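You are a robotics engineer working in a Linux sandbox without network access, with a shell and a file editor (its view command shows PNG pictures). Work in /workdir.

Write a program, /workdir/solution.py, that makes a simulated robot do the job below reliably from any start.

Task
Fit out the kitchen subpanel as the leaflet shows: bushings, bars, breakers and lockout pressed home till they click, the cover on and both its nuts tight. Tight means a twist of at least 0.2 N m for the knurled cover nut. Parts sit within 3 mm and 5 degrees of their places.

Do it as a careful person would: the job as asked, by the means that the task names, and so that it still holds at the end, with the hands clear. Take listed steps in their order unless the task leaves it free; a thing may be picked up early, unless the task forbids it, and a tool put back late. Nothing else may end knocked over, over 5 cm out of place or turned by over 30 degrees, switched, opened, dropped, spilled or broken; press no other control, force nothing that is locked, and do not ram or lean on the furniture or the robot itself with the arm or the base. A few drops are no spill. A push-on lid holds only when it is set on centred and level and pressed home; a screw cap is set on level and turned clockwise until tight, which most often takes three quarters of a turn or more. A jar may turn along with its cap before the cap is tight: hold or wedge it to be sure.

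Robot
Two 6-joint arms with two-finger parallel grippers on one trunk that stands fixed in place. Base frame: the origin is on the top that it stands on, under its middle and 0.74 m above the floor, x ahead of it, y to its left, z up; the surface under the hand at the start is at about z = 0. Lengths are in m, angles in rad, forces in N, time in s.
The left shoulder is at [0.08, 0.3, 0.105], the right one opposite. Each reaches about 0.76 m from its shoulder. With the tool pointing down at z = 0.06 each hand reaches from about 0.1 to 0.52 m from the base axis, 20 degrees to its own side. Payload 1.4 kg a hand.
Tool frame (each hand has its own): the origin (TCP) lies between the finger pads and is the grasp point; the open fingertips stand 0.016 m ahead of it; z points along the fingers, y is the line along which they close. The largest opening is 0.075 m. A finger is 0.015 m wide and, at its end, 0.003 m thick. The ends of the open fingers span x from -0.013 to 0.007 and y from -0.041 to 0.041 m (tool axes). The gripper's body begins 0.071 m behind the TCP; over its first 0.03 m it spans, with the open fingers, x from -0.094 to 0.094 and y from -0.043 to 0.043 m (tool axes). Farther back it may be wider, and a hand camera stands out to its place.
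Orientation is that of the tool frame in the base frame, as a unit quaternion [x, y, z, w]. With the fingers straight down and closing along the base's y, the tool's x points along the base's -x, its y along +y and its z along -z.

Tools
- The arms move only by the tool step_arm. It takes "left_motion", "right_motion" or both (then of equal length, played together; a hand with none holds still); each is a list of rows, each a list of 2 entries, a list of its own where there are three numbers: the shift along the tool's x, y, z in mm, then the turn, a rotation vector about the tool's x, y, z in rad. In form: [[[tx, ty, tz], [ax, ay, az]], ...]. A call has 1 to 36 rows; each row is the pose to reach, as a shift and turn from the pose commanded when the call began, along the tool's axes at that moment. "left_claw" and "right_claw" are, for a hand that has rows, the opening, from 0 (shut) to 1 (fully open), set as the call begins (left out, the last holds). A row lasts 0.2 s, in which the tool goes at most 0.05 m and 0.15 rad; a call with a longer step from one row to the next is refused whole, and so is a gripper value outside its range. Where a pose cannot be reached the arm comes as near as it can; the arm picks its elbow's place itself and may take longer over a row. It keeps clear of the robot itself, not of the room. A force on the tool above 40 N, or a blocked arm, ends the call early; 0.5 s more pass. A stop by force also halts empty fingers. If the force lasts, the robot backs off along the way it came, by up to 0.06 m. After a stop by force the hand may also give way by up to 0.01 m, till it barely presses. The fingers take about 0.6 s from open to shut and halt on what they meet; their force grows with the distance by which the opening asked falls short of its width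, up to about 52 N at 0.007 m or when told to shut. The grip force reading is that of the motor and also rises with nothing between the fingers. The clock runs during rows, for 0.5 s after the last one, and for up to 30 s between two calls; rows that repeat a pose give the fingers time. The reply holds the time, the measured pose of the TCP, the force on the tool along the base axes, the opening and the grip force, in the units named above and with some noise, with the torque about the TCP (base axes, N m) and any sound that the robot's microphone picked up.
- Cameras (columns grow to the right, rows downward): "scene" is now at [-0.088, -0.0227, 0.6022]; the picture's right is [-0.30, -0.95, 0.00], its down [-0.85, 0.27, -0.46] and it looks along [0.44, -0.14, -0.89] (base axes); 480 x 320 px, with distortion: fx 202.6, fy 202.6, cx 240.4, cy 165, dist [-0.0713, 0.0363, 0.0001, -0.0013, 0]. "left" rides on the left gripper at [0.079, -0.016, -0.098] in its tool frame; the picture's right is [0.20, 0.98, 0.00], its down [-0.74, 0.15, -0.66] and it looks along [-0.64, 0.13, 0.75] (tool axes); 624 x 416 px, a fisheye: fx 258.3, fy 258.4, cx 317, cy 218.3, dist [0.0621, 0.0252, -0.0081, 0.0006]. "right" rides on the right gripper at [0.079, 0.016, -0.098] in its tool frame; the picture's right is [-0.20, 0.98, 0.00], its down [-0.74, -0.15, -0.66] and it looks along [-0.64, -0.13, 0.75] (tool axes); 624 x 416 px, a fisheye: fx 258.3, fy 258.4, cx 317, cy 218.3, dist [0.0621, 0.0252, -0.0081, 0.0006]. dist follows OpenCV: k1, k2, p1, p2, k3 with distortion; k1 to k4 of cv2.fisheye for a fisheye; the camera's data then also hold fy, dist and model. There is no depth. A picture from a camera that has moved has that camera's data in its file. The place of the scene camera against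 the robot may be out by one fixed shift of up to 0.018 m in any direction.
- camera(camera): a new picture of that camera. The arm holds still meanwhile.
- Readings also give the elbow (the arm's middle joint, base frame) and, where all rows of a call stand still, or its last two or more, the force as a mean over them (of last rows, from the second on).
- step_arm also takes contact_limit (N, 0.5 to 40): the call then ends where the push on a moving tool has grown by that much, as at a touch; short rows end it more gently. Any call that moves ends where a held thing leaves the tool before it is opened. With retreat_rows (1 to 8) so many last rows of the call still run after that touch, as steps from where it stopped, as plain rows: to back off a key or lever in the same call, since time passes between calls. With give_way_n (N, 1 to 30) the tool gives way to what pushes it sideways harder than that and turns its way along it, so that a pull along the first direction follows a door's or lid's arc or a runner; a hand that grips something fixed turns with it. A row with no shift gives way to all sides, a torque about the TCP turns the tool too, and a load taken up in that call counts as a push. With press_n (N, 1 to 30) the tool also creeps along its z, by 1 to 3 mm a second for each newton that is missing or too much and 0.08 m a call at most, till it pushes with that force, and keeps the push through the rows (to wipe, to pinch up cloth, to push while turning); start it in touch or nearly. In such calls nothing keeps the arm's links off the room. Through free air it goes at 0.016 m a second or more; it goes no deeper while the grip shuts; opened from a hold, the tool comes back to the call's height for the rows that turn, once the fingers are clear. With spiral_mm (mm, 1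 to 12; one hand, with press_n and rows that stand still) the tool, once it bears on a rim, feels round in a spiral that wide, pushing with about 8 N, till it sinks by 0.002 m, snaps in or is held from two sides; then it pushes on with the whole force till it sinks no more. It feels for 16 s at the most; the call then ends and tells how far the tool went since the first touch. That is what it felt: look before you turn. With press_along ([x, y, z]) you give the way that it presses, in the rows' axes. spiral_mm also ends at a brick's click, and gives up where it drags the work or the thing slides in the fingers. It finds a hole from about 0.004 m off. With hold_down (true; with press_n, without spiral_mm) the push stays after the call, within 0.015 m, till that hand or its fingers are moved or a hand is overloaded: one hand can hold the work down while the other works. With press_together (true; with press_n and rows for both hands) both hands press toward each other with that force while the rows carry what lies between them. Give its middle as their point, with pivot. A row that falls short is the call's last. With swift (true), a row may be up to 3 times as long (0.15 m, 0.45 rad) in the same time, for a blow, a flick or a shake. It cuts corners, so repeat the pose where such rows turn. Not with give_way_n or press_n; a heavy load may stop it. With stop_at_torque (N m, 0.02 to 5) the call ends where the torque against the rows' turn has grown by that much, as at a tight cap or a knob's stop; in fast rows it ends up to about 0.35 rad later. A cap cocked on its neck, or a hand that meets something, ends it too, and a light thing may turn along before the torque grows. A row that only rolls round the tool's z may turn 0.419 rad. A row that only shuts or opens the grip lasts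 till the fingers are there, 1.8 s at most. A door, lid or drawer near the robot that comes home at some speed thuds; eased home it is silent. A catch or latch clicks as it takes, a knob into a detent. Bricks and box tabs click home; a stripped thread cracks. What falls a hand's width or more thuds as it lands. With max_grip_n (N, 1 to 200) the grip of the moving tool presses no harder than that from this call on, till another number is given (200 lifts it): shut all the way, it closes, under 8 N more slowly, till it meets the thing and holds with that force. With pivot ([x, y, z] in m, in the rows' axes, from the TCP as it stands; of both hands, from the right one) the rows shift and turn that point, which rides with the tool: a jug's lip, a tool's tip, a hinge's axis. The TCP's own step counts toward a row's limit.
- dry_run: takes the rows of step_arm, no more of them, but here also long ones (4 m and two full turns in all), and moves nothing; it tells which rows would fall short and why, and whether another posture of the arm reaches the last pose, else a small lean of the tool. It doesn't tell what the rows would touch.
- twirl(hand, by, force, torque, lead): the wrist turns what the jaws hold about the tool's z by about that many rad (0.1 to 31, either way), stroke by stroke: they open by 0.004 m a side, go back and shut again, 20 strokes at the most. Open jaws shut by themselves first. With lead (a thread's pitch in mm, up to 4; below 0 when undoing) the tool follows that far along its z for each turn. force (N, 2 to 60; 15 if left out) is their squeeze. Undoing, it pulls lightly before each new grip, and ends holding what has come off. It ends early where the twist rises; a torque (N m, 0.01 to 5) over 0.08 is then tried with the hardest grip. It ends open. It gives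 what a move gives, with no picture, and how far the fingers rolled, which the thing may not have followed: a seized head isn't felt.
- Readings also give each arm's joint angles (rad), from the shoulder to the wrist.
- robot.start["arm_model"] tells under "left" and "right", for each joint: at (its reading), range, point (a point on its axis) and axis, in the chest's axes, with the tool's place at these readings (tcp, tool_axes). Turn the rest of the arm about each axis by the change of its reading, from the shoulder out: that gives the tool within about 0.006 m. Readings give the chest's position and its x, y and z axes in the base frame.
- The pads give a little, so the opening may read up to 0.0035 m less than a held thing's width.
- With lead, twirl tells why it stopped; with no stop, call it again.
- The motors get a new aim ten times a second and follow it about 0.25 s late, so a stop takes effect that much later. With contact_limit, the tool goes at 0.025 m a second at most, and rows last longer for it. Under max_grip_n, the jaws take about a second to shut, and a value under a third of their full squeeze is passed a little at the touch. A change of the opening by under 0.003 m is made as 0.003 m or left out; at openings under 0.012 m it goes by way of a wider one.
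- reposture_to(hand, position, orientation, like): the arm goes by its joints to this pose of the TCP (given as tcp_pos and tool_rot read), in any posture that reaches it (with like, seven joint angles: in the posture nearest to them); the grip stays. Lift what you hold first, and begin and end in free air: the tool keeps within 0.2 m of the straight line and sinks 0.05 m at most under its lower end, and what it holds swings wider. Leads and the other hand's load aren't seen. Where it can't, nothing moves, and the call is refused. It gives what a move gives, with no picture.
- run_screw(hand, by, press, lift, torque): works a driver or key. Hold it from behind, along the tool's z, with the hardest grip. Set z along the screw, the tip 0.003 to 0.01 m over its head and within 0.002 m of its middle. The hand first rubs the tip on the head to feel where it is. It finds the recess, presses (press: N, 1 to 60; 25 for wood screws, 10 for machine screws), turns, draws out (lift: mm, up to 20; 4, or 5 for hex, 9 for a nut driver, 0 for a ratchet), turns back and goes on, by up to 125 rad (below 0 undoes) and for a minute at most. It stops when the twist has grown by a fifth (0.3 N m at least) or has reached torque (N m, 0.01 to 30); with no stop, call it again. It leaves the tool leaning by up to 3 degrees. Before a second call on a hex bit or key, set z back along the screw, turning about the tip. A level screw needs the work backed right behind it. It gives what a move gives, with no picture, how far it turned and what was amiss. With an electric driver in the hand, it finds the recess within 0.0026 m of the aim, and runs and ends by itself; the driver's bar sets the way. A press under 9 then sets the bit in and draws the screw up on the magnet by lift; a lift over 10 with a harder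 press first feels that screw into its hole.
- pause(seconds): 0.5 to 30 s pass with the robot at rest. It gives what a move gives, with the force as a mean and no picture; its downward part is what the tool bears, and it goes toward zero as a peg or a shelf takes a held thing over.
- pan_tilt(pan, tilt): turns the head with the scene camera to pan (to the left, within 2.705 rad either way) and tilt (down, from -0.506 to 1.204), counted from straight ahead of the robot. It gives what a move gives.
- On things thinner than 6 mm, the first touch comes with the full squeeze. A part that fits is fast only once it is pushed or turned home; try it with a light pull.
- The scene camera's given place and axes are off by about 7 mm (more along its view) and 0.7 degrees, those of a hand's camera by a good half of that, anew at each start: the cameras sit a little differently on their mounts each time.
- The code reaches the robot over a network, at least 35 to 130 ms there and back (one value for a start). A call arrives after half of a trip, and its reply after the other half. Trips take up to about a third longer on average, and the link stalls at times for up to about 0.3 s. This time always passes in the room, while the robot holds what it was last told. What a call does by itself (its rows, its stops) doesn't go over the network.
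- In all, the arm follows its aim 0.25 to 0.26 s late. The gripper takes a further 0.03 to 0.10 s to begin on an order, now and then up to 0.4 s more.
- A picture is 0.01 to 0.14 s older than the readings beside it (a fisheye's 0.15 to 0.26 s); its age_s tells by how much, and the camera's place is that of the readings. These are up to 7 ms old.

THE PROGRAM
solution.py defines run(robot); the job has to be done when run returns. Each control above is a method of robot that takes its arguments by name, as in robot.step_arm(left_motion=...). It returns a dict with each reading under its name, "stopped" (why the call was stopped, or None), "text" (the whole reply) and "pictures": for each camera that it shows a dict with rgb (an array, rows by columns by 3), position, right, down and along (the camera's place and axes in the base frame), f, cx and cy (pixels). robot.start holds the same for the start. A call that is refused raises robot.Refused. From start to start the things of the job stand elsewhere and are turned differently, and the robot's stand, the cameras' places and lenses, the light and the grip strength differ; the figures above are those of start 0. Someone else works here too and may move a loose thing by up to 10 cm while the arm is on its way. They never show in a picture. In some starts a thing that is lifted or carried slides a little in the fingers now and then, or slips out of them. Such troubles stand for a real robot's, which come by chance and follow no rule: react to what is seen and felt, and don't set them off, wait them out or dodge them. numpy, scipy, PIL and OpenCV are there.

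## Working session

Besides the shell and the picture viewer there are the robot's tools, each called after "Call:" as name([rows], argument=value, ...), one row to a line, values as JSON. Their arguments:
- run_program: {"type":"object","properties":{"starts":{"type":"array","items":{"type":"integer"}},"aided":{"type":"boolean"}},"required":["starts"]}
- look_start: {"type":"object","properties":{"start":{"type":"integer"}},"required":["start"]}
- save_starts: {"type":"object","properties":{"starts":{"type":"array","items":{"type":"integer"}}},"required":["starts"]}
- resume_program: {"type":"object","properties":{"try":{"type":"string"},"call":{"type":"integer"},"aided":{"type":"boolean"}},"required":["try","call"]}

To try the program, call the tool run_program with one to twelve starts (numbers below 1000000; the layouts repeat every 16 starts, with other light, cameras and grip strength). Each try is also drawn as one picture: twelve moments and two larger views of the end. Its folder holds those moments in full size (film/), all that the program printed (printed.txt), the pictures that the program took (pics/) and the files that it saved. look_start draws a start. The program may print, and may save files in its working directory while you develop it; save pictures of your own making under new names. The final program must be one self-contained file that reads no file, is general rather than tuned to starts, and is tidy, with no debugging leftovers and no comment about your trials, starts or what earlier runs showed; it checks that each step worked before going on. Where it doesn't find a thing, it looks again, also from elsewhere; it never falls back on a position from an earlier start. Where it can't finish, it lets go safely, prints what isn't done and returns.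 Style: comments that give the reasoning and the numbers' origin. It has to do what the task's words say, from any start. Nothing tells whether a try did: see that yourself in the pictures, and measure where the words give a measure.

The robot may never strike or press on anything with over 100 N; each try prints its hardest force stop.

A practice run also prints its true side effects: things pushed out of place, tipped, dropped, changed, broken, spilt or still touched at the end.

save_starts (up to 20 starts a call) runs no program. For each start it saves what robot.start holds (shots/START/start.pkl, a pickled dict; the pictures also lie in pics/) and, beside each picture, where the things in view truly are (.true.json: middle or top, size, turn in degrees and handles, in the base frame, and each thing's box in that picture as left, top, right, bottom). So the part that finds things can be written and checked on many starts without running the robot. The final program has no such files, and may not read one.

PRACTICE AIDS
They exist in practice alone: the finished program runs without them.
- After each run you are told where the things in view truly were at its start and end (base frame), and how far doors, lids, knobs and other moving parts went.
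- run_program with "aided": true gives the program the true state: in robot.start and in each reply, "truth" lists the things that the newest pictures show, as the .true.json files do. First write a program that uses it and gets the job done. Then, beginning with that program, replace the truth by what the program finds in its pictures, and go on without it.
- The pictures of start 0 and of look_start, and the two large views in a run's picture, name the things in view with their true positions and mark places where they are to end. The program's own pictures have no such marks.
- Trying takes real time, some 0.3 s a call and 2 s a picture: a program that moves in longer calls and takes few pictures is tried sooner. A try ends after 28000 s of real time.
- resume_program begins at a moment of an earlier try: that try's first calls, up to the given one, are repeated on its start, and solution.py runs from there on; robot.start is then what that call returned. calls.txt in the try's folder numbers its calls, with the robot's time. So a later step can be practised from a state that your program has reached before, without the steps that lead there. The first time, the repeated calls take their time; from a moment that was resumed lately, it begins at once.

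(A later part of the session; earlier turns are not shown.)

```bash
cd /workdir && cat src/e_arm.py && cat src/d_body.py
```

```text
# ----------------------------------------------------------------------------
# Moving an arm.  All poses here are true poses; the calibration turns them into readings.
# ----------------------------------------------------------------------------

class Trouble(Exception):
    """A step didn't go as planned.  The job looks again and retries."""


def ramp(rows):
    """Fractions of a way that would take `rows` rows at full speed, begun and ended gently."""
    for n in itertools.count(1):
        steps = np.minimum(np.minimum(np.arange(n), np.arange(n)[::-1]) + 0.7, 2.5) / 2.5
        if steps.sum() >= rows:
            return np.cumsum(steps) / steps.sum()


class Arm:
    ROW_SHIFT, ROW_TURN = 0.04, 0.13  # a little under what one row may do
    STIFFNESS = 3500.0                # N/m, as measured by pressing on the bench

    def __init__(self, robot, side):
        self.robot, self.side, start = robot, side, robot.start
        self.chain = Chain(start["arm_model"][side], np.array(start["chest position"]))
        self.snapped = False  # whether the part at work was last heard to snap home, not to pop out
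        self.take(start)
        self.aim = self.reading  # the pose last commanded, from which rows are counted
        self.calibration = Calibration(self.chain, inv(self.reading) @ camera_place(start["pictures"][side]))
        self.bias = np.zeros(6)  # added to the joints' aims against their friction
        self.held = self.grasp = None  # the thing in the fingers, in tool axes, and how it was taken
        self.as_gripped = None         # its pose and its edges at the moment of the grip
        self.aim_guessed = False

    def take(self, reply):
        turn = Rotation.from_quat(reply[self.side + "_tool_rot"]).as_matrix()
        self.reading = pose(reply[self.side + "_tcp_pos"], turn)
        self.q = self.chain.solve(self.reading)
        self.opening, self.force = reply[self.side + "_width"], np.array(reply[self.side + "_force"])
        self.reply = reply
        self.listen(reply)

    def listen(self, reply):
        for sound in re.findall("snap|click|pop", " ".join(re.findall("^heard.*", reply.get("text", ""), re.M))):
            self.snapped = sound != "pop"

    @property
    def T(self):
        return self.calibration.tool(self.q)

    def solve(self, T):
        return self.calibration.solve(T)

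    def slack(self, T):
        return self.chain.slack(self.solve(T))

    def look(self):
        reply = self.robot.camera(camera=self.side)
        self.listen(reply)
        if "heard" in reply["text"]: dev_print("  note camera", reply["text"])  #DEV
        pic = reply["pictures"][self.side]
        view = self.view_of(pic)
        dev_picture(self, pic, view)  #DEV
        return view

    def view_of(self, pic, q=None):
        """The picture as taken from here, or as it would be with the joints at q and the fingers open."""
        T, opening = (self.T, self.opening) if q is None else (self.calibration.tool(q), FULL_OPENING)
        view = View(pic, T @ self.calibration.camera())
        for points in finger_points(opening, SEEN_SKIN) + [np.vstack([SLIDE + (0.01, 0, 0.018), SLIDE - (0, 0, 0.04)])]:
            view.hide(apply(T, points))
        return view

    def find_fingers(self, view):
        """Measures how the camera sits by the dark outline of the empty fingers."""
        P, D = finger_outline(self.opening)
        view = copy.copy(view)
        view.place = self.calibration.given_camera

        def outline(T):
            normals = view.normals(apply(T, P), D @ T[:3, :3].T)[1]
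            return P, normals, np.tile((0.7, 0.0, 0.0), (len(P), 1)), np.ones(len(P))

        fits = [view.adjust(pose(np.array(shift) * MM), spread_of(6, 6, 0.4, 0.4), outline, (16, 10, 6, 4, 2, 2))
                for shift in ((0, 0, 0), (5, 0, 0), (-5, 0, 0), (0, 5, 0), (0, -5, 0))]
        return view, max(fits, key=lambda fit: fit.share)

    def play(self, joints, opening=None, **options):
        """Runs through rows of joint angles.  Returns why it was stopped, or None."""
        if min(map(self.chain.slack, joints)) < min(-0.1, self.chain.slack(self.chain.solve(self.aim)) - 0.05):
            raise Trouble("the way is out of reach")
        poses, most = [self.aim], np.array([0.048, 0.145]) * (3 if options.get("swift") else 1)
        for T in map(self.chain.tool, joints):  # a step that is too long for one row is cut up
            last = poses[-1]
            n = math.ceil(max(1, *np.linalg.norm(twist_to(last, T).reshape(2, 3), axis=1) / most))
            poses += [blend(last, T, (k + 1) / n) for k in range(n)]
        for first in range(1, len(poses), 36):
            twists = [twist_to(self.aim, T) for T in poses[first:first + 36]]
            arguments = {self.side + "_motion": [[list(t[:3] / MM), list(t[3:])] for t in twists], **options}
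            if opening is not None:
                arguments[self.side + "_claw"] = float(np.clip(opening / FULL_OPENING, 0, 1))
            try:
                self.take(self.robot.step_arm(**arguments))
            except self.robot.Refused as why:
                raise Trouble(f"a move was refused: {why}")
            self.aim = poses[first + len(twists) - 1]
            dev_move(self, arguments)  #DEV
            if self.reply["stopped"] or "out of reach" in self.reply["text"]:
                self.aim, self.bias, self.aim_guessed = self.reading, np.zeros(6), False
                return self.reply["stopped"] or "out of reach"
        return None

    def rows_through(self, waypoints, pace=1.0):
        """Rows from the present aim through joint angles, slowing at each."""
        rows, a = [], self.chain.solve(self.aim)
        for b in waypoints:
            poses = [self.chain.tool(q) for q in np.linspace(a, b, 7)]
            steps = np.array([twist_to(A, B) for A, B in zip(poses, poses[1:])]) * 6
            shift, turn = np.linalg.norm(steps[:, :3], axis=1).max(), np.linalg.norm(steps[:, 3:], axis=1).max()
            rows += [a + f * (b - a) for f in ramp(max(shift / self.ROW_SHIFT / pace, turn / self.ROW_TURN))]
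            a = b
        return rows

    def rows_to(self, T, pace=0.4):
        """Rows along the straight line to a pose."""
        start = self.calibration.tool(self.chain.solve(self.aim) - self.bias)
        way = twist_to(start, T)
        rows = max(norm(way[:3]) / self.ROW_SHIFT / pace, norm(way[3:]) / self.ROW_TURN)
        return [self.solve(blend(start, T, f)) + self.bias for f in ramp(rows)]

    def free_move(self, rows, opening=None, rest=1):
        """A move that should touch nothing.  If it is stopped, the arm goes back the way it came.
        Close to its own body the controller may leave it a few mm short, which does no harm."""
        way = np.array([self.q] + rows)
        stopped = self.play(rows + rows[-1:] * rest, opening)
        if stopped and "left the tool" in stopped:  # it may lie on the way back
            raise Trouble(f"the {self.held.kind} has slipped out")
        if stopped and (stopped != "out of reach" or norm(twist_to(self.chain.tool(rows[-1]), self.reading)[:3]) > 10 * MM):
            self.play(list(way[np.abs(way - self.q).max(1).argmin()::-1]))
            raise Trouble(f"the {self.side} arm was stopped: {stopped}")
        # The commanded turn is known, and with it the wrist's lag.  The other joints lag by under 9 mm in free air.
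        q = self.chain.solve(pose(self.reading[:3, 3], self.aim[:3, :3]))
        aim = pose(self.chain.tool(np.r_[self.q[:3], q[1:4].sum() - self.q[1:3].sum(), q[4:]])[:3, 3], self.aim[:3, :3])
        if self.aim_guessed or norm(twist_to(self.aim, aim)[:3]) > 9 * MM and norm(self.force) < 15:
            self.aim, self.aim_guessed = aim, False

    def follow(self, waypoints, opening=None, pace=1.0):
        self.bias = np.zeros(6)
        self.free_move(self.rows_through(waypoints, pace), opening)

    def line(self, T, opening=None, pace=0.4, rest=1):
        self.free_move(self.rows_to(T, pace), opening, rest)

    def settle(self, T, point=(0, 0, 0), within=0.7 * MM):
        """Friction leaves the joints a few mrad short, so their aims are nudged until the given
        point of the tool stands where it should.  Height matters less than place."""
        for _ in range(4):
            off = (apply(T, point) - apply(self.T, point)) * (1, 1, 0.6)
            if norm(off) < within and norm(twist_to(self.T, T)[3:]) < 0.7 * DEG:
                break
            self.bias = np.clip(self.bias + 0.8 * (self.solve(T) - self.q), -0.02, 0.02)
            self.line(T, rest=0)

    def still(self, seconds):
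        return [self.chain.solve(self.aim)] * round(seconds / 0.2)

    def grip(self, opening, seconds=1.0, **options):
        """Opens or shuts the fingers where the hand stands."""
        return self.play(self.still(seconds), opening, **options)

    def press(self, force, rows, down=-UP, **options):
        """Plays the rows while the tool creeps along `down` till it pushes with that force."""
        along = self.chain.tool(rows[0])[:3, :3].T @ down
        if not self.play(rows, press_n=force, press_along=list(along), **options):
            # The creep stays in the commanded pose, by an amount that isn't told.
            sunk = (self.reading[:3, 3] - self.aim[:3, 3]) @ down + max(0, -self.force @ down) / self.STIFFNESS
            self.aim, self.aim_guessed = shifted(self.aim, down * sunk), True

    def nudge(self, shift, **options):
        """Moves the aim, and with it the push if the tool is against something."""
        return self.play([self.chain.solve(shifted(self.aim, shift * f)) for f in (0.4, 0.8, 1, 1)], **options)

    def touch(self, force, most=0.0, down=-UP):
        """Lets the tool creep till it bears on something with that force, or has gone `most` and more.
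        In free air it goes at least 1.5 mm a second for each newton."""
        first, seconds = self.reading[:3, 3] @ down, np.clip(most / MM / 3 / force + 0.6, 1.2, 3.0)
        while True:
            before = self.reading[:3, 3] @ down
            self.press(force, self.still(seconds), down)
            now = self.reading[:3, 3] @ down
            if now - before < 0.7 * MM * force * seconds or now - first > most:
                break
            seconds = 1.0
        # A stop at a touch makes the measured pose the commanded one.  That takes all strain off the
        # hand, so that it doesn't spring aside when it lets go.
        self.nudge(3 * MM * down, contact_limit=1)

    def spheres(self, q, hand):
        """The whole arm at the joint angles q, given the hand's spheres in tool axes."""
        return np.vstack([placed(self.calibration.tool(q), hand), self.chain.spheres(q)])

    def hand(self, opening=None, held=None):
        """The hand's spheres, with those of a thing in it."""
        hand = hand_spheres(self.opening if opening is None else opening, self.calibration.camera())
        if held is None:
            return hand
        points = apply(held.T, held.shape.points[::2])
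        return np.vstack([hand, np.c_[points, np.zeros(len(points))]])


# ----------------------------------------------------------------------------
# The robot's body: where an arm is for given joint angles, and what room it needs.
# ----------------------------------------------------------------------------

# The hand as the controller counts it when it keeps the robot clear of itself, fitted to within 5 mm to where
# dry_run falls short.  Centres and radii (mm) at a finger's tip, root and heel, the slide's end, the body and the camera.
HULL = np.array([(-3.6, 0, 0, 21), (-4, 10.3, -59, 26.2), (-51.5, 0, -58, 34.5), (2.5, 44.5, -78, 8),
                 (-35.6, 0, -85, 49.3), (82.6, 19.4, -114.7, 24.5)]) * MM


class Chain:
    """One arm's kinematics in closed form.  The six angles are: swing about the base, rise of the
    upper arm, bend of the elbow, bend of the wrist, sideways lean and roll of the tool."""

    def __init__(self, model, chest):
        used = [0, 1, 3, 4, 5, 6]  # the model's third joint is fixed
        point, axis = np.array(model["point"])[used] + chest, np.array(model["axis"])[used]
        tool = pose(np.array(model["tcp"]) + chest, Rotation.from_matrix(np.array(model["tool_axes"]).T).as_matrix())
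        wrist = point[5] + axis[5] * (axis[5] @ (point[4] - point[5]))  # where the last two axes meet
        self.base, self.wrist = point[0] * (1, 1, 0), apply(inv(tool), wrist)
        out = unit((wrist - self.base) * (1, 1, 0))
        in_plane = np.c_[(np.vstack([point[1:4], wrist]) - self.base) @ out, np.r_[point[1:4, 2], wrist[2]]]
        self.shoulder, self.links = in_plane[0], np.linalg.norm(np.diff(in_plane, axis=0), axis=1)
        rising = np.cross(out, UP)
        sense = np.sign((axis * [UP, rising, rising, rising, out, -tool[:3, 2]]).sum(1))
        ends = self.solve(tool) + (sense * (np.array(model["range"])[used].T - np.array(model["at"])[used]))
        self.low, self.high = ends.min(0), ends.max(0)

    def solve(self, T):
        """The angles for a tool pose.  Beyond reach the elbow's angle passes its limit."""
        x, y, z = T[:3, :3] @ self.wrist + T[:3, 3] - self.base
        swing = math.atan2(y, x)
        M = rot(-swing * UP) @ T[:3, :3] * (-1, 1, -1)
        lean, side, roll = math.atan2(-M[0, 2], M[2, 2]), -math.asin(np.clip(M[1, 2], -1, 1)), math.atan2(M[1, 0], M[1, 1])
        a, b, c = self.links
        r, h = math.hypot(x, y) - c * math.sin(lean) - self.shoulder[0], z + c * math.cos(lean) - self.shoulder[1]
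        cosine = (r * r + h * h - a * a - b * b) / (2 * a * b)
        elbow = -math.acos(max(cosine, -1)) if cosine < 1 else cosine - 1
        rise = math.atan2(h, r) - math.atan2(b * math.sin(elbow), a + b * math.cos(elbow))
        return np.array([swing, rise, elbow, lean - rise - elbow, side, roll])

    def bones(self, q):
        """The shoulder, elbow, wrist joint and wrist centre."""
        slopes = np.cumsum(q[1:4]) - (0, 0, np.pi / 2)
        r = self.shoulder[0] + np.cumsum(np.r_[0, self.links * np.cos(slopes)])
        z = self.shoulder[1] + np.cumsum(np.r_[0, self.links * np.sin(slopes)])
        return self.base + np.c_[r * math.cos(q[0]), r * math.sin(q[0]), z]

    def tool(self, q):
        R = rot(UP * q[0]) @ rot((0, -q[1:4].sum(), 0)) @ rot((q[4], 0, 0)) @ hand_down(q[5])
        return pose(self.bones(q)[3] - R @ self.wrist, R)

    def slack(self, q):
        """How far the nearest joint is from its limit.  A nearly straight elbow counts as a limit too."""
        return min((q - self.low).min(), (self.high - q).min(), -0.3 - q[2])

    def own_room(self, q, opening):
        """How far the hand stays outside the room that the controller keeps round the upper arm and the base plate."""
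        fingers = HULL[:4] + np.outer((1, 1, 1, 0), (0, opening / 2, 0, 0))
        hull = placed(self.tool(q), np.vstack([fingers, fingers * (1, -1, 1, 1), HULL[4:]]))
        plate = self.base + np.array([(13, -80, 48), (13, 80, 48)]) * MM
        gaps = []
        for (a, b), radius in ((self.bones(q)[:2], 39.5 * MM), (plate, 20.5 * MM)):
            nearest = a + np.outer(np.clip((hull[:, :3] - a) @ (b - a) / norm(b - a) ** 2, 0, 1), b - a)
            gaps.append((np.linalg.norm(hull[:, :3] - nearest, axis=1) - hull[:, 3]).min() - radius)
        return min(gaps)

    def spheres(self, q):
        """The forearm and the wrist motor, which sticks out ahead: rows of centre and radius."""
        _, elbow, joint, wrist = self.bones(q)
        lean = q[1:4].sum()
        ahead = np.array([math.cos(q[0]) * math.cos(lean), math.sin(q[0]) * math.cos(lean), math.sin(lean)])
        centres = np.vstack([np.linspace(elbow, joint, 7), wrist + np.outer((0, 0.035, 0.07), ahead)])
        return np.c_[centres, np.full(len(centres), 0.043)]


FULL_OPENING = 0.075

# A finger's cross-sections in tool axes (mm): z, back edge x, front edge x, and its inner and outer face
# counted outward from the pad.  The first table is measured from its outline in the hand cameras, the
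# second by touching it to an edge: it is felt 2 mm sooner than seen, and has a heel that the camera misses.
FINGER = np.array([(15.3, -4.8, 7, 0, 2.3), (-11, -27.3, 7, 0, 7.1), (-50.3, -64.4, 7, 3.2, 23.4), (-71, -85, 7, 3.2, 30)]) * MM
FELT_FINGER = np.array([(17.5, -4.8, 7, 0, 2.3), (-9, -28, 7, 0, 6.8), (-33, -51, 7, 2, 16.5), (-49, -92, 7, 3.2, 23),
                        (-71, -94, 7, 3.2, 30)]) * MM
TIP = FELT_FINGER[0, 0]
# The slide that carries the fingers, from the figures given for the gripper's body.
SLIDE = np.array(list(itertools.product(np.linspace(-0.085, 0, 6), np.linspace(-0.06, 0.06, 7), [-0.083])))


def skin_between(a, b, spacing):
    """Points on the skin of the left-hand finger, shut, between two of its cross-sections."""
    points = []
    for z, back, front, inner, outer in np.linspace(a, b, 2 + int(np.abs(a - b).max() / spacing)):
        xs, ys = np.linspace(back, front, 2 + int((front - back) / spacing)), np.linspace(inner, outer, 2 + int((outer - inner) / spacing))
        points += [(x, y, z) for x in xs for y in ys if x in (xs[0], xs[-1]) or y in (ys[0], ys[-1])]
    return np.array(points)


SEEN_SKIN = [skin_between(a, b, 8 * MM) for a, b in zip(FINGER, FINGER[1:])]
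FELT_SKIN = [skin_between(a, b, s * MM) for a, b, s in zip(FELT_FINGER, FELT_FINGER[1:], (4, 6, 9, 14))]


def finger_points(opening, skin=FELT_SKIN):
    return [(piece + (0, opening / 2, 0)) * (1, side, 1) for side in (-1, 1) for piece in skin]


def finger_outline(opening):
    """Points and directions round the fingers' ends, as their own camera sees them."""
    z, back, front, inner, outer = FINGER[:3].T
    loop = np.vstack([np.c_[front, outer, z][::-1], [(front[0], 0, z[0])], np.c_[back, inner, z]])
    points, directions = [], []
    for side in (-1, 1):
        corners = (loop + (0, opening / 2, 0)) * (1, side, 1)
        for a, b, n, part in zip(corners, corners[1:], (20, 14, 1, 5, 14, 10), (1, 1, 1, 1, 1, 0.6)):
            points.append(a + np.outer((np.arange(n) + 0.5) / n * part, b - a))
            directions.append(np.tile(side * unit(b - a), (n, 1)))
    return np.vstack(points), np.vstack(directions)


def hand_spheres(opening, camera):
    """The hand in tool axes as rows of centre and radius: fingers, slide, motor, camera and its stick."""
    groups = [(np.vstack(finger_points(opening)), 0.0), (SLIDE, 0.013),
              (np.array([(-0.044, 0, z) for z in (-0.11, -0.14)]), 0.04),
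              (camera[None, :3, 3] - 0.008 * camera[:3, 2], 0.021),
              (np.linspace(camera[:3, 3] - 0.03 * camera[:3, 2], (-0.03, 0, -0.13), 5), 0.012)]
    return np.vstack([np.c_[centres, np.full(len(centres), r)] for centres, r in groups])


def placed(T, spheres):
    return np.c_[apply(T, spheres[:, :3]), spheres[:, 3]]


def clearance(spheres, things, enough=0.03):
    """The least distance from the spheres to the things, up to `enough`."""
    least = enough
    for thing in things:
        local = apply(inv(thing.T), spheres[:, :3])
        near = (np.abs(local - thing.shape.middle) - thing.shape.half).max(1) - spheres[:, 3] < least
        if near.any():
            least = min(least, (thing.shape.distance(local[near]) - spheres[near, 3]).min())
    return least


class Calibration:
    """What lies between an arm's readings and where it truly is.  It is fitted to sightings of the
    box, which is screwed to the bench, and of the arm's own fingers."""

    # Sigmas before any sighting.  The cameras' are those given; the joints' cover the stated 2 to 6 degrees.
    SPREAD = np.r_[np.full(6, 2.5 * DEG),         # each joint's offset
                   np.full(4, 1.5 * DEG),         # four joints' sag under the arm's weight
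                   spread_of(20, 1, 1, 1)[:3],    # the base's shift against where the box is taken to be
                   spread_of(5, 5, 0.4, 0.4)]     # the camera's shift and turn on its mount
    UNEXPLAINED = spread_of(0.5, 0.5, 0.15, 0.15)  # what this model leaves over in one sighting

    def __init__(self, chain, camera):
        self.chain, self.given_camera = chain, camera
        self.values = np.zeros(len(self.SPREAD))
        self.sightings, self.fingers = [], None

    def _error(self, q, values):
        rise, slope, lean = np.cumsum(q[1:4])
        levers = (0, math.cos(rise) + math.cos(slope) - 1, math.cos(slope) + math.sin(lean) / 2 - 1,
                  math.sin(lean) * math.cos(q[4]), math.sin(q[4]) * math.cos(lean), 0)
        return values[:6] + np.r_[0, values[6:10], 0] * levers

    def tool(self, q, values=None):
        """Where the tool is when the joints read q."""
        values = self.values if values is None else values
        return shifted(self.chain.tool(q + self._error(q, values)), values[10:13])

    def solve(self, T):
        """What the joints read when the tool is at T."""
        true = self.chain.solve(shifted(T, -self.values[10:13]))
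        return true - self._error(true - self._error(true, self.values), self.values)

    def camera(self, values=None):
        """The camera in tool axes."""
        return moved(self.given_camera, (self.values if values is None else values)[13:])

    def note_box(self, q, view, fit):
        """Keeps one sighting: the box as the camera saw it with the joints at q."""
        seen = inv(view.place) @ fit.T
        self.sightings.append((q, seen, self._weight(seen, fit.information, self.UNEXPLAINED)))

    def note_fingers(self, view, fit):
        seen = inv(view.place) @ fit.T
        self.fingers = (seen, self._weight(seen, fit.information, self.UNEXPLAINED / 3))

    @staticmethod
    def _weight(seen, information, noise):
        """Turns a twist at the camera into errors of unit size."""
        R, p = seen[:3, :3], seen[:3, 3]
        to_camera = np.block([[R, np.cross(p, R.T).T], [np.zeros((3, 3)), R]])
        covariance = to_camera @ np.linalg.inv(information + np.eye(6)) @ to_camera.T + np.diag(noise ** 2)
        return np.linalg.inv(np.linalg.cholesky(covariance))

    def refit(self, box):
        def errors(values):
            camera = self.camera(values)
            rows = [w @ twist_to(self.tool(q, values) @ camera, box @ inv(seen)) for q, seen, w in self.sightings[-40:]]
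            rows = [row / (1 + row @ row / 20) ** 0.25 for row in rows]  # a bad sighting must not pull hard
            if self.fingers:
                rows.append(self.fingers[1] @ twist_to(camera, inv(self.fingers[0])))
            return np.concatenate(rows + [values / self.SPREAD])

        self.values = least_squares(errors, self.values, x_scale=self.SPREAD, method="lm", ftol=1e-3).x
```

```bash
cd /workdir && sed -n 1,330p src/j_job.py
```

```text
# ----------------------------------------------------------------------------
# Taking and setting down.
# ----------------------------------------------------------------------------

PADS = pose(UP * 12 * MM)  # where the pads bear on a part, in tool axes
GRIPPED = np.r_[np.array([1.5, 0.7, 0.7]) * MM, np.array([0.5, 0.5, 0.7]) * DEG]  # sigmas of a part's pose as it is gripped
SLIP = np.r_[np.array([0.9, 0.4, 3.5]) * MM, np.array([0.7, 3.5, 0.7]) * DEG]     # and of a slide, about PADS
CARRY = CRUISE - 15 * MM   # a part's foot at this height is above the breakers that stand about
# To rake a part in, the hand lies on its side, which keeps the camera off the bench: the lean (rad),
# and the opening that lifts the hand's body clear while the lower finger does the work.
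RAKES = [(0.0, 0.0), (0.3, 0.0), (0.6, 0.0), (0.7, 0.0), (0.8, 0.0), (0.9, 0.025), (1.0, 0.05), (1.1, FULL_OPENING)]


def holds(arm, grip):
    return -4.5 < arm.opening / MM - grip.width < 4.0  # the pads give by up to 3.5 mm


def tips_height(T, opening):
    return apply(T, np.vstack(finger_points(opening)))[:, 2].min()


class Handler(Explorer):
    def look_aside(self, part):
        """Looks at a part in a tight spot from wherever it shows best, and keeps its pose against the box."""
        world, others = self.world, self.world.things(part)
        stations = [(arm, q) for arm in self.arms for yaw in np.arange(0, 360, 20) * DEG
                    if (q := vantage(arm, part.middle, yaw, 0.2, self.obstacles(arm))) is not None]
        if not stations:
            return
        arm, q = max(stations, key=lambda s: (1 + 0.3 * (s[0] is self.out))
                     * len(s[0].view_of(self.robot.start["pictures"][s[0].side], s[1]).outline(part, others)[0]))
        self.go(arm, q, FULL_OPENING)
        view = arm.look()
        world.update(view)
        box = world.see_box(arm, view) if part.seen_in is view else None
        if box is not None:
            T, sight = inv(box) @ part.T, (part.middle - view.place[:3, 3]) @ box[:3, :3]
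            part.by_box = T if world.in_box(part) else shifted(T, -sight * part.at(T).foot / sight[2])  # both stand on the bench
            part.T = settled(part.kind, world.box.T @ part.by_box)
            dev_print("  aside", T[:3, 3], part.by_box[:3, 3])  #DEV

    def locate(self, arm, part):
        """Looks, and tells whether the part's pose is now known in this view: by itself, or by way of the box."""
        view, before = arm.look(), part.T
        self.world.update(view)
        if part not in self.world.loose:
            raise Trouble(f"the {part.kind} isn't where it was")
        if part.seen_in is not view:
            box = None if part.by_box is None else self.world.see_box(arm, view)
            if box is None:
                dev_print("  UNSEEN", part.kind)  #DEV
                return False
            part.T = settled(part.kind, box @ part.by_box)
        if not MARKS[part.kind].period and part.T[2, 2] * before[2, 2] > 0.999:  # a round part's turn means nothing
            part.T = pose(part.T[:3, 3], before[:3, :3])
        return True

    def hover(self, arm, part, then):
        """Chooses a grasp and looks from high above it and again from close by, since the part may
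        have been moved.  Returns the grasp, and how far above it the hand is."""
        grasp, unseen = None, 0
        for _ in range(8):
            before = part.T
            if grasp is None:
                grasp, height = best_grasp(arm, part, self.obstacles(arm, part), then), None
                if grasp is None:
                    raise Trouble(f"the {part.kind} can't be gripped where it is")
            grip, T = grasp.grip, part.T @ grasp.reach
            opening, high = opening_for(grip, grip.play), max(CRUISE - part.foot - grip.low * MM, (grip.top - grip.low + 14) * MM)
            low = high if high < 55 * MM else (grip.top - grip.low + 14) * MM
            if height is None:
                try:
                    self.go(arm, above(arm, T, high), max(opening, WIDE))
                except Trouble:
                    part.shunned.append(T)
                    raise
                height = high
            else:
                arm.free_move(climb(arm, T, height, low))
                height = low
            if not self.locate(arm, part):
                part.shunned.append(T)
                grasp, unseen = None, unseen + 1
                if unseen == 2:
                    self.look_aside(part)
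                continue
            shift = twist_to(before, part.T)
            dev_print("  pick", arm.side, part.kind, round(height / MM), (shift * TW).round(1), "z", round(part.foot / MM, 1), "cost", round(grasp.cost, 2), "lean", round(np.arccos(-grasp.hold[2, 2]), 2), round(norm(twist_to(grasp.hold, grasp.reach)[3:]), 2), "play", grip.play, grip.x)  #DEV
            if norm(shift[:3]) > 15 * MM or norm(shift[3:]) > 10 * DEG \
                    or awkwardness(arm, part.T @ grasp.reach, opening, self.obstacles(arm, part), margin=0.3) == np.inf:
                grasp = None
            elif height == low:
                return grasp, height
        self.world.loose = [other for other in self.world.loose if other is not part]
        raise Trouble(f"the {part.kind} can't be made out")

    def feel_bench(self, arm, part, T, opening):
        """One picture tells a small part's distance only to some mm.  A light touch on the bench
        beside it tells its height, and with that where along the line of sight it is."""
        drop = tips_height(T, opening) - part.foot
        if abs(part.foot) > 12 * MM or awkwardness(arm, raised(T, -drop), opening, self.obstacles(arm, part), margin=0.3) == np.inf:
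            return
        arm.line(raised(T, 10 * MM - drop), pace=0.3, rest=0)
        arm.touch(4, 19 * MM)
        rise = tips_height(arm.T, opening) - part.foot
        dev_print("  bench", round(rise / MM, 1), arm.force)  #DEV
        if abs(rise) > 8.5 * MM:
            self.back_off(arm, opening)
            raise Trouble(f"the fingers don't get down beside the {part.kind}")
        sight = part.middle - part.seen_in.place[:3, 3]
        part.T = shifted(part.T, sight * rise / sight[2])

    def grip_part(self, arm, part, grasp, height):
        """From that height above the grasp, goes down and shuts the fingers.  Returns the pose aimed at."""
        grip, T = grasp.grip, part.T @ grasp.reach
        opening, start = opening_for(grip, grip.play), (grip.top - grip.low + 5) * MM
        arm.free_move(climb(arm, T, height, start), opening, rest=0)
        arm.settle(arm.calibration.tool(above(arm, T, start)), TIPS, 1.0 * MM)
        if grip.low < 16 and part.kind != "cover" and not (grip.yaws and part.tipped):
            self.feel_bench(arm, part, T, opening)
        T = raised(part.T @ grasp.reach, 6 * MM * grip.rests)
        arm.line(T, pace=0.3, rest=0)
        arm.settle(T, TIPS, 0.8 * MM)
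        if grip.rests:
            arm.touch(4, 12 * MM)
        dev_print("  at grasp", (arm.T[:3, 3] - (part.T @ grasp.reach)[:3, 3]).round(4) * 1000, arm.force)  #DEV
        arm.grip(0.0, max_grip_n=200)
        dev_print("  gripped", round(arm.opening / MM, 1), grip.width, (arm.T[:3, 3] - (part.T @ grasp.reach)[:3, 3]).round(4) * 1000, arm.force)  #DEV
        if not holds(arm, grip):
            self.back_off(arm, opening)
            raise Trouble(f"the fingers missed the {part.kind}")
        return T

    def pick(self, arm, part, then):
        """Grips a part and lifts it.  `then` tells for each grasp the cost of what is to follow."""
        dev_tag("pick")  #DEV
        self.last_seen = part.middle
        try:
            grasp, height = self.hover(arm, part, then)
            T = self.grip_part(arm, part, grasp, height)
        except Trouble:
            part.shunned.append(arm.T)
            raise
        self.world.loose.remove(part)
        # The pads centre the part between them; along them it stays where the hand came to stand.
        hold = grasp.hold if grasp.grip.rests else moved(grasp.hold, twist_to(T, arm.T) * (1, 0, 1, 0, 1, 0))
        arm.held, arm.grasp, self.last_seen = Thing(part.kind, inv(hold)), grasp, part.middle
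        shown = self.note_hold(arm)
        arm.free_move(climb(arm, arm.T, 0, max(CARRY - part.foot, 20 * MM), arm.held.T[:3, 3]), rest=0)
        if not shown:
            self.note_hold(arm)

    def note_hold(self, arm):
        """Keeps how the part looks in the fingers, best while it still stands where it was seen.
        Returns whether most of it showed."""
        view, pads, part = arm.look(), arm.T @ PADS, arm.held.at(arm.T @ arm.held.T)
        fit = view.fit(part, self.world.things(), spread_for(arm.held.T, GRIPPED), (4, 3, 2, 2))
        dev_print("    hold", round(fit.share, 2), fit.count, (twist_to(pads, fit.T @ inv(part.T) @ pads) * TW).round(1))  #DEV
        if fit.share > 0.6 and fit.count >= 25:
            part.T = fit.T
        P, *looks = view.edges_on(part, self.world.things())
        arm.held.T, arm.as_gripped = inv(arm.T) @ part.T, (inv(pads) @ part.T, [apply(inv(pads) @ part.T, P)] + looks)
        return fit.count >= 0.6 * len(view.outline(part, [])[0])

    def see_held(self, arm, view):
        """Measures how far the part has slid along the pads or turned between them since it was gripped."""
        if not holds(arm, arm.grasp.grip):
            raise Trouble(f"the {arm.held.kind} has slipped out")
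        (first, edges), pads = arm.as_gripped, arm.T @ PADS

        def outline(T):
            shown = view.shows(apply(T, edges[0]))
            return [column[shown] for column in edges]

        fit = view.adjust(arm.T @ arm.held.T @ inv(first), SLIP, outline, (2, 2))
        wide = max((view.adjust(moved(pads, np.array(guess) * SLIP), SLIP, outline, (10, 6, 4, 2, 2))
                    for guess in ((0, 0, 0, 0, 0, 0), (0, 0, 2, 0, 0, 0), (0, 0, 0, 0, 2, 0), (0, 0, 0, 0, -2, 0))), key=lambda f: f.share)
        dev_print("    held", fit.count, *(f"{f.share:.2f} {(twist_to(pads, f.T) * TW)[[0, 2, 4]].round(1)}" for f in (fit, wide)), round(arm.opening / MM, 1))  #DEV
        fit = wide if wide.share > fit.share + 0.05 else fit
        if fit.share < 0.4:
            raise Trouble(f"the {arm.held.kind} isn't seen in the fingers")
        # Under a pixel is the measure's own scatter.
        motion = np.linalg.norm(view.pixel(apply(fit.T, edges[0])) - view.pixel(apply(pads, edges[0])), axis=1).mean()
        arm.held.T = inv(arm.T) @ (fit.T if motion > 1.0 else pads) @ first
        if motion > 1.0: dev_print("    SLID", round(motion, 1), (twist_to(pads, fit.T) * TW)[[0, 2, 4]].round(1))  #DEV

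    def back_off(self, arm, opening):
        """Lets go and rises straight up."""
        arm.held = None
        arm.grip(opening)
        arm.free_move(climb(arm, arm.T, 0, max(25 * MM, CRUISE + 5 * MM - apply(arm.T, TIPS)[2])))

    def free_spots(self, outline, near):
        """Poses on the bench, nearest to a point first, with a finger's room all round these points."""
        things = self.world.things()
        sides = [np.linspace(a, b, 2 + int((b - a) / 0.016)) for a, b in zip(outline.min(0)[:2], outline.max(0)[:2])]
        skirt = np.pad(grid(*sides), ((0, 0), (0, 2)), constant_values=0.012)
        spots = CELLS[on_bench(CELLS[:, :2] + 0.06) & on_bench(CELLS[:, :2] - 0.06)]
        feet = np.array([arm.chain.base for arm in self.arms] + [SHAPES["mast"].middle * (1, 1, 0)])  # a hand needs room by these
        spots = [spot for spot in spots if spot[0] > 0.13 and np.linalg.norm(feet - spot, axis=1).min() > 0.18]
        for (x, y, _), yaw in itertools.product(sorted(spots, key=lambda spot: norm(spot[:2] - near[:2])), sorted(range(-150, 181, 30), key=abs)):
            if clearance(placed(T := flat(x, y, yaw * DEG), skirt), things) > 0.016:
                yield T

    def plan_setting_down(self, arm, then):
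        """The held part's poses as it is let go and after that: as nearly upright as can be, and easy for the right hand."""
        kind, grasp, hold, best = arm.held.kind, arm.grasp, inv(arm.held.T), (np.inf, None, None)
        between = (self.world.box.T[:3, 3] + arm.chain.base) / 2
        options = RELEASES[kind][:1] if grasp.grip.yaws else itertools.chain(
            *(releases_for(arm, kind, T, grasp.grip) for T in (hold, grasp.hold)))
        for release in itertools.islice(options, 6):
            outline, tried = np.vstack([apply(T, arm.held.shape.points) for T in (release.T, release.rest)]), 0
            for T in self.free_spots(outline, between):
                hand, there = T @ release.T @ hold, Thing(kind, T @ release.rest)
                folded = max(0, -1.8 - arm.solve(hand)[2])  # with the elbow bent much more, the wrist meets the arm's base
                cost = folded + awkwardness(arm, hand, opening_for(grasp.grip, 6), self.obstacles(arm), 15 * MM) if folded < 0.4 else np.inf
                if cost < best[0] and above(arm, hand, CARRY, arm.held.middle) is not None \
                        and (again := best_grasp(self.right, there, self.obstacles(self.right), ferrying if there.tipped else then, best[0] - cost)):
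                    best = (cost + again.cost, T @ release.T, there.T)
                tried += best[0] < np.inf
                if best[0] < 0.45 + 1.8 * there.tipped or tried > 900:
                    break
            if best[0] < np.inf:
                dev_print("  set down at", best[1][:3, 3], "up", best[1][2, :3].round(2), round(best[0], 2), arm.solve(best[1] @ hold).round(2))  #DEV
                return best[1:]
        raise Trouble(f"there is no room to set the {kind} down")

    def set_down(self, arm, then):
        dev_tag("set down")  #DEV
        kind, grip, foot = arm.held.kind, arm.grasp.grip, arm.held.middle
        place, rest = self.plan_setting_down(arm, then)
        self.go(arm, above(arm, place @ inv(arm.held.T), CARRY, foot))
        view = arm.look()
        try:
            self.see_held(arm, view)
        except Trouble:  # however it hangs in the fingers, it is best off on the bench
            if not holds(arm, grip):
                raise
        self.world.update(view, [arm.held.at(arm.T @ arm.held.T)])
        T = place @ inv(arm.held.T)
        if clearance(placed(T, arm.hand(held=arm.held)), self.world.loose) < 3 * MM or not clears_bench(arm.hand(), raised(T, 8 * MM)):
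            raise Trouble(f"something is in the {kind}'s way")
        arm.free_move(climb(arm, T, CARRY, 12 * MM, foot))
        arm.touch(4, 24 * MM)
        dev_print("  down", (twist_to(place, arm.T @ arm.held.T) * TW).round(1), arm.force)  #DEV
        arm.look()  #DEV
        part = Thing(kind, shifted(rest, (arm.T @ arm.held.T - place)[:3, 3]))
        part.facing, part.unsure = 1.0, not grip.yaws
        self.world.loose.append(part)
        if abs(T[2, 1]) > 0.4:  # a bar that leans on the lower finger sinks with it, and then slides off it
            arm.held = None
            for opening in np.linspace(arm.opening, FULL_OPENING, 5)[1:]:
                arm.grip(opening, 0.4)
                arm.look()  #DEV
            arm.line(shifted(arm.T, -np.sign(T[2, 1]) * unit(T[:3, 1] * (1, 1, 0)) * 25 * MM), pace=0.15)
            arm.look()  #DEV
        self.back_off(arm, max(arm.opening, opening_for(grip, 6)))
        return part

    def plan_rake(self, arm, part):
        """The hand's pose with a fingertip just behind the part, that fingertip, the opening and the way to go; or None."""
        others, out = self.obstacles(arm, part), np.r_[outward(arm, part.middle), 0]
        body = np.c_[apply(part.T, part.shape.points), np.zeros(len(part.shape.points))]
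        needed = min(5 * MM, clearance(body, others) - 0.3 * MM)
        turns = sorted(np.arange(-165, 181, 15) * DEG, key=abs)
        for under, turn, length in itertools.product((1.6, np.inf), turns, (0.06, 0.09, 0.04)):  # best to an easy grasp
            back = rot(UP * turn) @ out
            way = -length * back
            if min(clearance(body + np.r_[way * f, 0], others) for f in (0.1, 0.25, 0.5, 0.75, 1)) < needed:
                continue
            behind = part.middle + back * (((body[:, :3] - part.middle) @ back).max() + 5 * MM)
            behind[2] = body[:, 2].max() - 4 * MM
            for x, (lean, opening), side in itertools.product((0, 4 * MM), RAKES, (1, -1)):
                R = hand_down(math.atan2(back[1], back[0]) + side * np.pi / 2, lean * back[:2])
                tip = np.array([x, -np.sign(R[2, 1]) * (opening / 2 + FINGER[0, 4]), TIP])
                T = pose(behind - R @ tip, R)
                if all(awkwardness(arm, shifted(T, way * f), opening, others, 10 * MM) < np.inf for f in (0, 0.5, 1)) \
                        and above(arm, T, CARRY, tip) is not None:
                    there = part.at(shifted(part.T, way))
                    if any(best_grasp(hand, there, self.obstacles(hand, part), ferrying, under) for hand in self.arms):
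                        return T, tip, opening, way
                    break
        return None

    def rake(self, arm, part):
        """Draws a low part that no grip gets at to where one does, under a fingertip that bears lightly on its far edge."""
        dev_tag("rake")  #DEV
        self.last_seen = part.middle
        for height in (CARRY, 25 * MM, None):
            plan = self.plan_rake(arm, part)
            if plan is None:
                raise Trouble(f"the {part.kind} can't be drawn out")
            T, tip, opening, way = plan
            dev_print("  rake", arm.side, part.T[:3, 3], arm.solve(T).round(2), tip, opening, way)  #DEV
            if height:
                self.go(arm, above(arm, T, height, tip), opening)
                self.locate(arm, part)
        arm.line(raised(T, 9 * MM), opening)
        arm.settle(raised(T, 9 * MM), tip)
        arm.touch(4, 18 * MM)
        dev_print("  rake on", ((apply(arm.T, tip) - apply(T, tip)) * 1000).round(1), arm.force)  #DEV
        arm.look()  #DEV
        start = arm.calibration.tool(arm.chain.solve(arm.aim) - arm.bias)
        arm.press(3, arm.rows_to(shifted(start, way), 0.12))
        dev_print("  raked", ((apply(arm.T, tip) - apply(T, tip)) * 1000).round(1), arm.force)  #DEV
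        arm.look()  #DEV
        part.T, part.by_box, part.shunned = shifted(part.T, way), None, []
        self.back_off(arm, opening)
        self.world.update(arm.look())


# ----------------------------------------------------------------------------
# Doing the job.
# ----------------------------------------------------------------------------

ATTEMPTS = 8
MISHAPS = (Trouble, ValueError, IndexError, cv2.error)  # a fit on a useless picture may also fail in the numbers
STROKE = 225 * DEG  # as far as the wrist rolls, and five of the eight flats as which a nut's knurl grips
PECKS = [(1, 0), (-1, 0), (0, 1), (0, -1), (2, 0), (-2, 0), (1, 1), (-1, -1), (1, -1), (-1, 1), (0, 0)]
THREAD = 6 * MM     # a nut that is set on its stud stands this far above the cover; a turn takes it down 1 mm


class Job(Handler):
    def cost_of_fitting(self, step):
        """For the right hand: a function from a grasp to the cost of fitting the part with it."""
        known, places = {}, same_places(step.kind, self.world.box.T @ step.seat)

        def cost(grasp):
```

```bash
cd /workdir && sed -n 331,620p src/j_job.py
```

```text
            hold = grasp.hold if MARKS[step.kind].period else flat(0, 0, -facing(grasp.hold)) @ grasp.hold
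            key = (grasp.grip, tuple(hold.round(4).ravel()))
            if key not in known:  # a pinch is only for turning a part over, and a nut is turned about the tool's z
                known[key] = np.inf if not grasp.grip.yaws or step.kind == "nut" and hold[2, 2] > -0.999 else best_place(
                    self.right, step.kind, hold, grasp.grip, places, self.obstacles(self.right), step.stops[-1])[0]
            return known[key]
        return cost

    def fetch(self, step):
        """Gets a part for this step into the right hand, by way of a nearer spot if need be."""
        world, then = self.world, self.cost_of_fitting(step)
        ways = [(self.right, then), (self.right, ferrying), (self.left, ferrying)]
        looked = False
        for _ in range(6):
            if not world.of_kind(step.kind):
                self.seek(step.kind)
            # One that has come to lie in the box would be in the way of the others.
            parts = [part for part in world.of_kind(step.kind) if world.in_box(part)] or world.of_kind(step.kind)
            if not parts:
                raise Trouble(f"no {step.kind} is to be seen")
            plans = [(grasp.cost, part, arm, after) for part in parts for arm, after in ways
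                     if (grasp := best_grasp(arm, part, self.obstacles(arm, part), after))]
            if plans:
                _, part, arm, after = min(plans, key=lambda plan: plan[0])
                self.pick(arm, part, after)
                if after is then:
                    return
                part = self.set_down(arm, then)
                if not part.tipped:
                    return self.pick(self.right, part, then)
                continue
            self.last_seen = parts[0].middle
            if not looked:  # a few mm may make the difference
                for part in parts:
                    self.look_aside(part)
                looked = True
                continue
            rakes = [(norm(part.middle - arm.chain.base), arm, part) for part in parts
                     for arm in self.arms if part.kind in LOW_PARTS and self.plan_rake(arm, part)]
            if not rakes:
                break
            self.rake(*min(rakes, key=lambda plan: plan[0])[1:])
        world.loose = [part for part in world.loose if part.kind != step.kind]  # they may have been seen wrongly
        raise Trouble(f"no {step.kind} is within reach")

    def align(self, step):
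        """Brings the held part to just above its seat.  One picture shows both it and the box, so
        what is left of the calibration's error drops out.  Returns where the seat seems to be."""
        arm, world = self.right, self.world
        dev_tag("align")  #DEV
        places = same_places(step.kind, world.box.T @ step.seat)
        cost, seat = best_place(arm, step.kind, inv(arm.held.T), arm.grasp.grip, places, self.obstacles(arm), step.stops[-1], 0.3)
        if cost == np.inf:
            raise Trouble(f"the {step.kind} can't be fitted as it is held")
        in_box, height = inv(world.box.T) @ seat, step.stops[0]
        self.go(arm, above(arm, seat @ inv(arm.held.T), height, arm.held.T[:3, 3]))
        for stop in step.stops:
            if stop != height:
                arm.free_move(climb(arm, seat @ inv(arm.held.T), height, stop, arm.held.T[:3, 3], 0.3))
                height = stop
            for _ in range(3):
                view = arm.look()
                self.see_held(arm, view)
                box = world.see_box(arm, view, [arm.held.at(arm.T @ arm.held.T)])
                if box is None:
                    raise Trouble("the box isn't seen")
                seat, foot = box @ in_box, arm.held.T[:3, 3]
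                off = twist_to(raised(seat, stop), arm.T @ arm.held.T)
                dev_print("  align", step.kind, round(stop / MM), (off * TW).round(1))  #DEV
                goal = above(arm, seat @ inv(arm.held.T), stop, foot)
                if goal is None:
                    raise Trouble(f"the {step.kind}'s seat is out of reach as it is held")
                arm.settle(arm.calibration.tool(goal), foot, 0.5 * MM)
                if norm(off[:2]) < (2.5 if stop == step.stops[-1] else 5) * MM:
                    break
        return seat

    def lower_into(self, step, seat):
        """Lowers the part till it bears on something.  If that is a rim, it is lifted and tried a little to the
        side: the wrist is too soft to slide it there.  Returns where the seat is found to be.
        Every rim is 7.5 mm or more above the seat, or 5 mm above the start of a nut's thread."""
        arm, down, stop = self.right, -seat[:3, 2], step.stops[-1]
        dev_tag("press")  #DEV
        # The camera is least sure of the way that it faces, most of all along a bar.
        aside = flat(0, 0, facing(arm.T))[:3, :2] * (3.5 if step.kind in BARS else 2.2, 1.8) * MM
        place = seat
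        for peck in PECKS:
            arm.touch(10 if step.kind in BARS else 5, stop + 4 * MM, down)
            if step.kind in BARS:  # with one end on the rim it tips between the pads
                self.see_held(arm, arm.look())
            off = twist_to(seat, arm.T @ arm.held.T)
            dev_print("  lowered", "(0, 0)" if place is seat else tuple(((place - seat)[:2, 3] / MM).round(1).tolist()), (off * TW).round(1), arm.force)  #DEV
            tipped = norm(off[3:5]) > 2.2 * DEG
            if arm.snapped or off[2] < (THREAD + 2.5 * MM if step.kind == "nut" else 5 * MM) and not tipped:
                return place
            if off[2] > stop - 0.5 * MM:
                raise Trouble(f"the {step.kind} meets something too soon")
            arm.look()  #DEV
            if step.kind in BARS and tipped:
                place = place @ pose((0, -np.sign(off[3]) * 2.5 * MM, 0))  # toward its low end
            else:
                place = shifted(seat, aside @ peck)
            height = max(stop, off[2] + 3.5 * MM)
            arm.line(raised(arm.T, height - off[2]), rest=0)
            T = raised(place @ inv(arm.held.T), height)
            arm.line(T, rest=0)
            arm.settle(T, arm.held.T[:3, 3], 0.5 * MM)
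        raise Trouble(f"the {step.kind} doesn't go in")

    def press_till_it_snaps(self, seat):
        """Pushes ever harder.  The controller's push ends at 30 N and a catch may need 45 N, so the
        last of it comes from aiming deeper, which the robot's own force stop bounds."""
        arm, down = self.right, -seat[:3, 2]
        for force in (14, 21, 30):
            if not arm.snapped:
                arm.press(force, arm.still(1.4), down)
                dev_print("  press", force, ((arm.T[:3, 3] - seat[:3, 3]) * 1000).round(1), arm.force, round(arm.opening / MM, 1))  #DEV
        for _ in range(3):
            if arm.snapped or arm.nudge(2 * MM * down):
                break
            dev_print("  nudge", ((arm.T[:3, 3] - seat[:3, 3]) * 1000).round(1), arm.force)  #DEV

    def press_from_above(self, step, seat):
        """With the fingertips on its top the part is free to find its own way down."""
        arm, grip = self.right, PRESSES[step.kind]
        dev_tag("press top")  #DEV
        options = [(lean + awkwardness(arm, T, opening_for(grip, 0), self.obstacles(arm), 12 * MM), T) for yaw in grip.yaws
                   for lean in (0, 0.15, 0.3) for T in [seat @ grasp_of(grip, yaw * DEG, lean, 0).hold]]
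        cost, T = min(options, key=lambda option: option[0])
        if cost == np.inf:
            raise Trouble(f"the fingers don't get at the {step.kind}'s top")
        self.go(arm, above(arm, T, 25 * MM), opening_for(grip, 0))
        arm.free_move(climb(arm, T, 25 * MM, 9 * MM, pace=0.3), rest=0)
        arm.settle(raised(T, 9 * MM), TIPS)
        arm.touch(5, 12 * MM)
        dev_print("  on top", (arm.T[:3, 3] - T[:3, 3]).round(4) * 1000, arm.force)  #DEV
        self.press_till_it_snaps(seat)
        arm.touch(3)
        self.back_off(arm, arm.opening)

    def tighten(self, seat):
        """Turns the nut clockwise, stroke by stroke, till it twice running resists with 0.33 N m: well over
        the 0.2 N m asked.  Under a 40 N grip the fingers would ride over the knurl at 0.7 N m."""
        arm = self.right
        dev_tag("tighten")  #DEV
        foot, opening = arm.held.T[:3, 3], opening_for(arm.grasp.grip, 7)
        first = arm.T
        axis = flat(*apply(first, foot)[:2])
        middle = facing(first) - arm.q[5]  # the way the hand faces in the middle of its roll
        # After the first stroke the fingertips stay 5.5 mm above the cover, and the nut sinks between them.
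        later = seat[2, 3] + 5.5 * MM - tips_height(first, opening)

        def at(turn, rise):
            return raised(axis @ flat(0, 0, middle + turn - facing(first)) @ inv(axis) @ first, rise)

        def rows(a, b, rises, step):
            n = 2 + int(abs(b - a) / step)
            return [arm.solve(at(*pair)) for pair in np.linspace((a, rises[0]), (b, rises[1]), n)[1:]] + [arm.solve(at(b, rises[1]))]

        arm.bias, rises, stops = np.zeros(6), (-1 * MM, -2 * MM), 0
        for _ in range(18):  # the thread's six turns take ten strokes
            began = wrap(facing(arm.T) - middle)
            stopped = arm.play(rows(began, -STROKE / 2, rises, 0.06 if stops else 0.135), stop_at_torque=0.33)
            ended = wrap(facing(arm.T) - middle)
            dev_print("  stroke", round(began, 2), round(ended, 2), (apply(inv(seat) @ arm.T, foot) * 1000).round(1), arm.force, arm.reply["right_torque"], round(arm.opening / MM, 1))  #DEV
            if stopped and "torque" not in stopped:
                break
            stops = stops + 1 if stopped else 0
            if stops > 1 and began - ended < 0.7:
                return True
            if not stopped or ended < 0.8 - STROKE / 2:
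                rises = (later + 0.6 * MM, later - 0.6 * MM)
                arm.grip(opening, 0.6)
                arm.play(rows(ended, STROKE / 2, (rises[1], rises[0]), 0.35), swift=True)
                arm.settle(at(STROKE / 2, rises[0]), foot, 1.5 * MM)
                arm.grip(0.0, 1.0, max_grip_n=40)
                if not holds(arm, arm.grasp.grip):
                    break
        return False

    def see_seated(self, step):
        """The part as it is seen at its seat, or None; and where the seat seems to be."""
        dev_tag("check")  #DEV
        arm, world = self.right, self.world
        seat = world.box.T @ step.seat
        for turn in (None, 0, 60, -60):
            if turn is not None:
                goal = vantage(arm, seat[:3, 3], yaw_of(seat) + turn * DEG, 0.2, self.obstacles(arm) + [Thing(step.kind, seat)])
                if goal is None:
                    continue
                self.go(arm, goal)
            view = arm.look()
            box = world.see_box(arm, view, [Thing(step.kind, world.box.T @ step.seat)])
            if box is not None:
                seat = box @ step.seat
                fit = view.fit(Thing(step.kind, seat), [world.box.at(box)], spread_of(3, 4, 2, 3), (8, 5, 3, 2))
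                dev_print("  check", round(fit.share, 2), fit.count, (twist_to(seat, fit.T) * TW).round(1))  #DEV
                if fit.share > 0.5 and fit.count >= FEW:
                    return Thing(step.kind, fit.T), seat
        return None, seat

    def fit_part(self, step):
        arm, world = self.right, self.world
        if not arm.held:
            self.fetch(step)
        arm.snapped, seat = False, self.align(step)
        dev_checkpoint("aligned")  #DEV
        seat = self.lower_into(step, seat)
        if step.kind == "nut":
            fast = self.tighten(seat)
        else:
            if step.kind in PRESSES:
                self.press_till_it_snaps(seat)
            arm.touch(3, down=-seat[:3, 2])
        self.back_off(arm, opening_for(arm.grasp.grip, RELEASE))
        part, seat = self.see_seated(step)
        if step.kind in PRESSES and part and not arm.snapped:
            self.press_from_above(step, seat)
            part, seat = self.see_seated(step)
        off = twist_to(seat, part.T) if part else np.full(6, np.inf)
        in_place = norm(off[:2]) < 3.5 * MM and off[2] < 6 * MM and norm(off[3:5]) < 5 * DEG
        if not (arm.snapped if step.kind in PRESSES else in_place and (step.kind != "nut" or fast)):
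            if part:
                part.unsure = True
                world.loose.append(part)
            self.last_seen = seat[:3, 3]
            raise Trouble(f"the {step.kind} isn't home")
        dev_print("  DONE", step.kind, "in place", int(in_place))  #DEV
        world.add_to_box(step)
        arm.calibration.refit(world.box.T)

    def recover(self, step, keep):
        """After a trouble: gets the hand up, and empty unless it may keep the part for another try."""
        arm, self.world.upset = self.out, True
        dev_tag("recover")  #DEV
        arm.look()  #DEV
        if arm.held and holds(arm, arm.grasp.grip):
            part = arm.held.at(arm.T @ arm.held.T)
            arm.free_move(climb(arm, arm.T, 0, max(10 * MM, CARRY - part.foot), arm.held.middle))
            if not keep or arm is not self.right or not arm.grasp.grip.yaws:
                self.set_down(arm, self.cost_of_fitting(step))
            return
        slipped = arm.held
        self.back_off(arm, max(arm.opening, 20 * MM) + 4 * MM)
        self.world.update(arm.look())
        if slipped:  # till it is found it may be in the way of anything
            self.last_seen = arm.T[:3, 3]
            self.seek(slipped.kind)

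    def do(self, step):
        """After a trouble the same hold gets a second try; then the part is set down and taken anew."""
        for attempt in range(ATTEMPTS):
            try:
                if attempt:
                    dev_checkpoint("trouble")  #DEV
                    self.recover(step, keep=attempt % 2 == 1)
                return self.fit_part(step)
            except MISHAPS as trouble:
                dev_trouble(trouble)  #DEV
                why = trouble
        raise Trouble(why)

    def finish(self, step):
        """Sets down what is still held, and takes the hands clear."""
        for _ in range(3):
            try:
                if step:
                    self.recover(step, keep=False)
                return self.go(self.out, self.parked(self.out))
            except MISHAPS as trouble:
                dev_trouble(trouble)  #DEV
                print(f"The {self.out.side} arm didn't get clear: {trouble}.")


def run(robot):
    job, step = Job(robot), None
    try:
        job.get_ready()
        for step in STEPS:
            job.do(step)
        step = None
        print("All parts are in, the cover is on, both nuts are tight and the lockout is on.")
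    except MISHAPS as trouble:
        left = STEPS[len(job.world.fitted):]
        print(f"Stopped, as {trouble}.  Not fitted: {', '.join(step.kind for step in left)}.")
    if job.out:
        job.finish(step)
```

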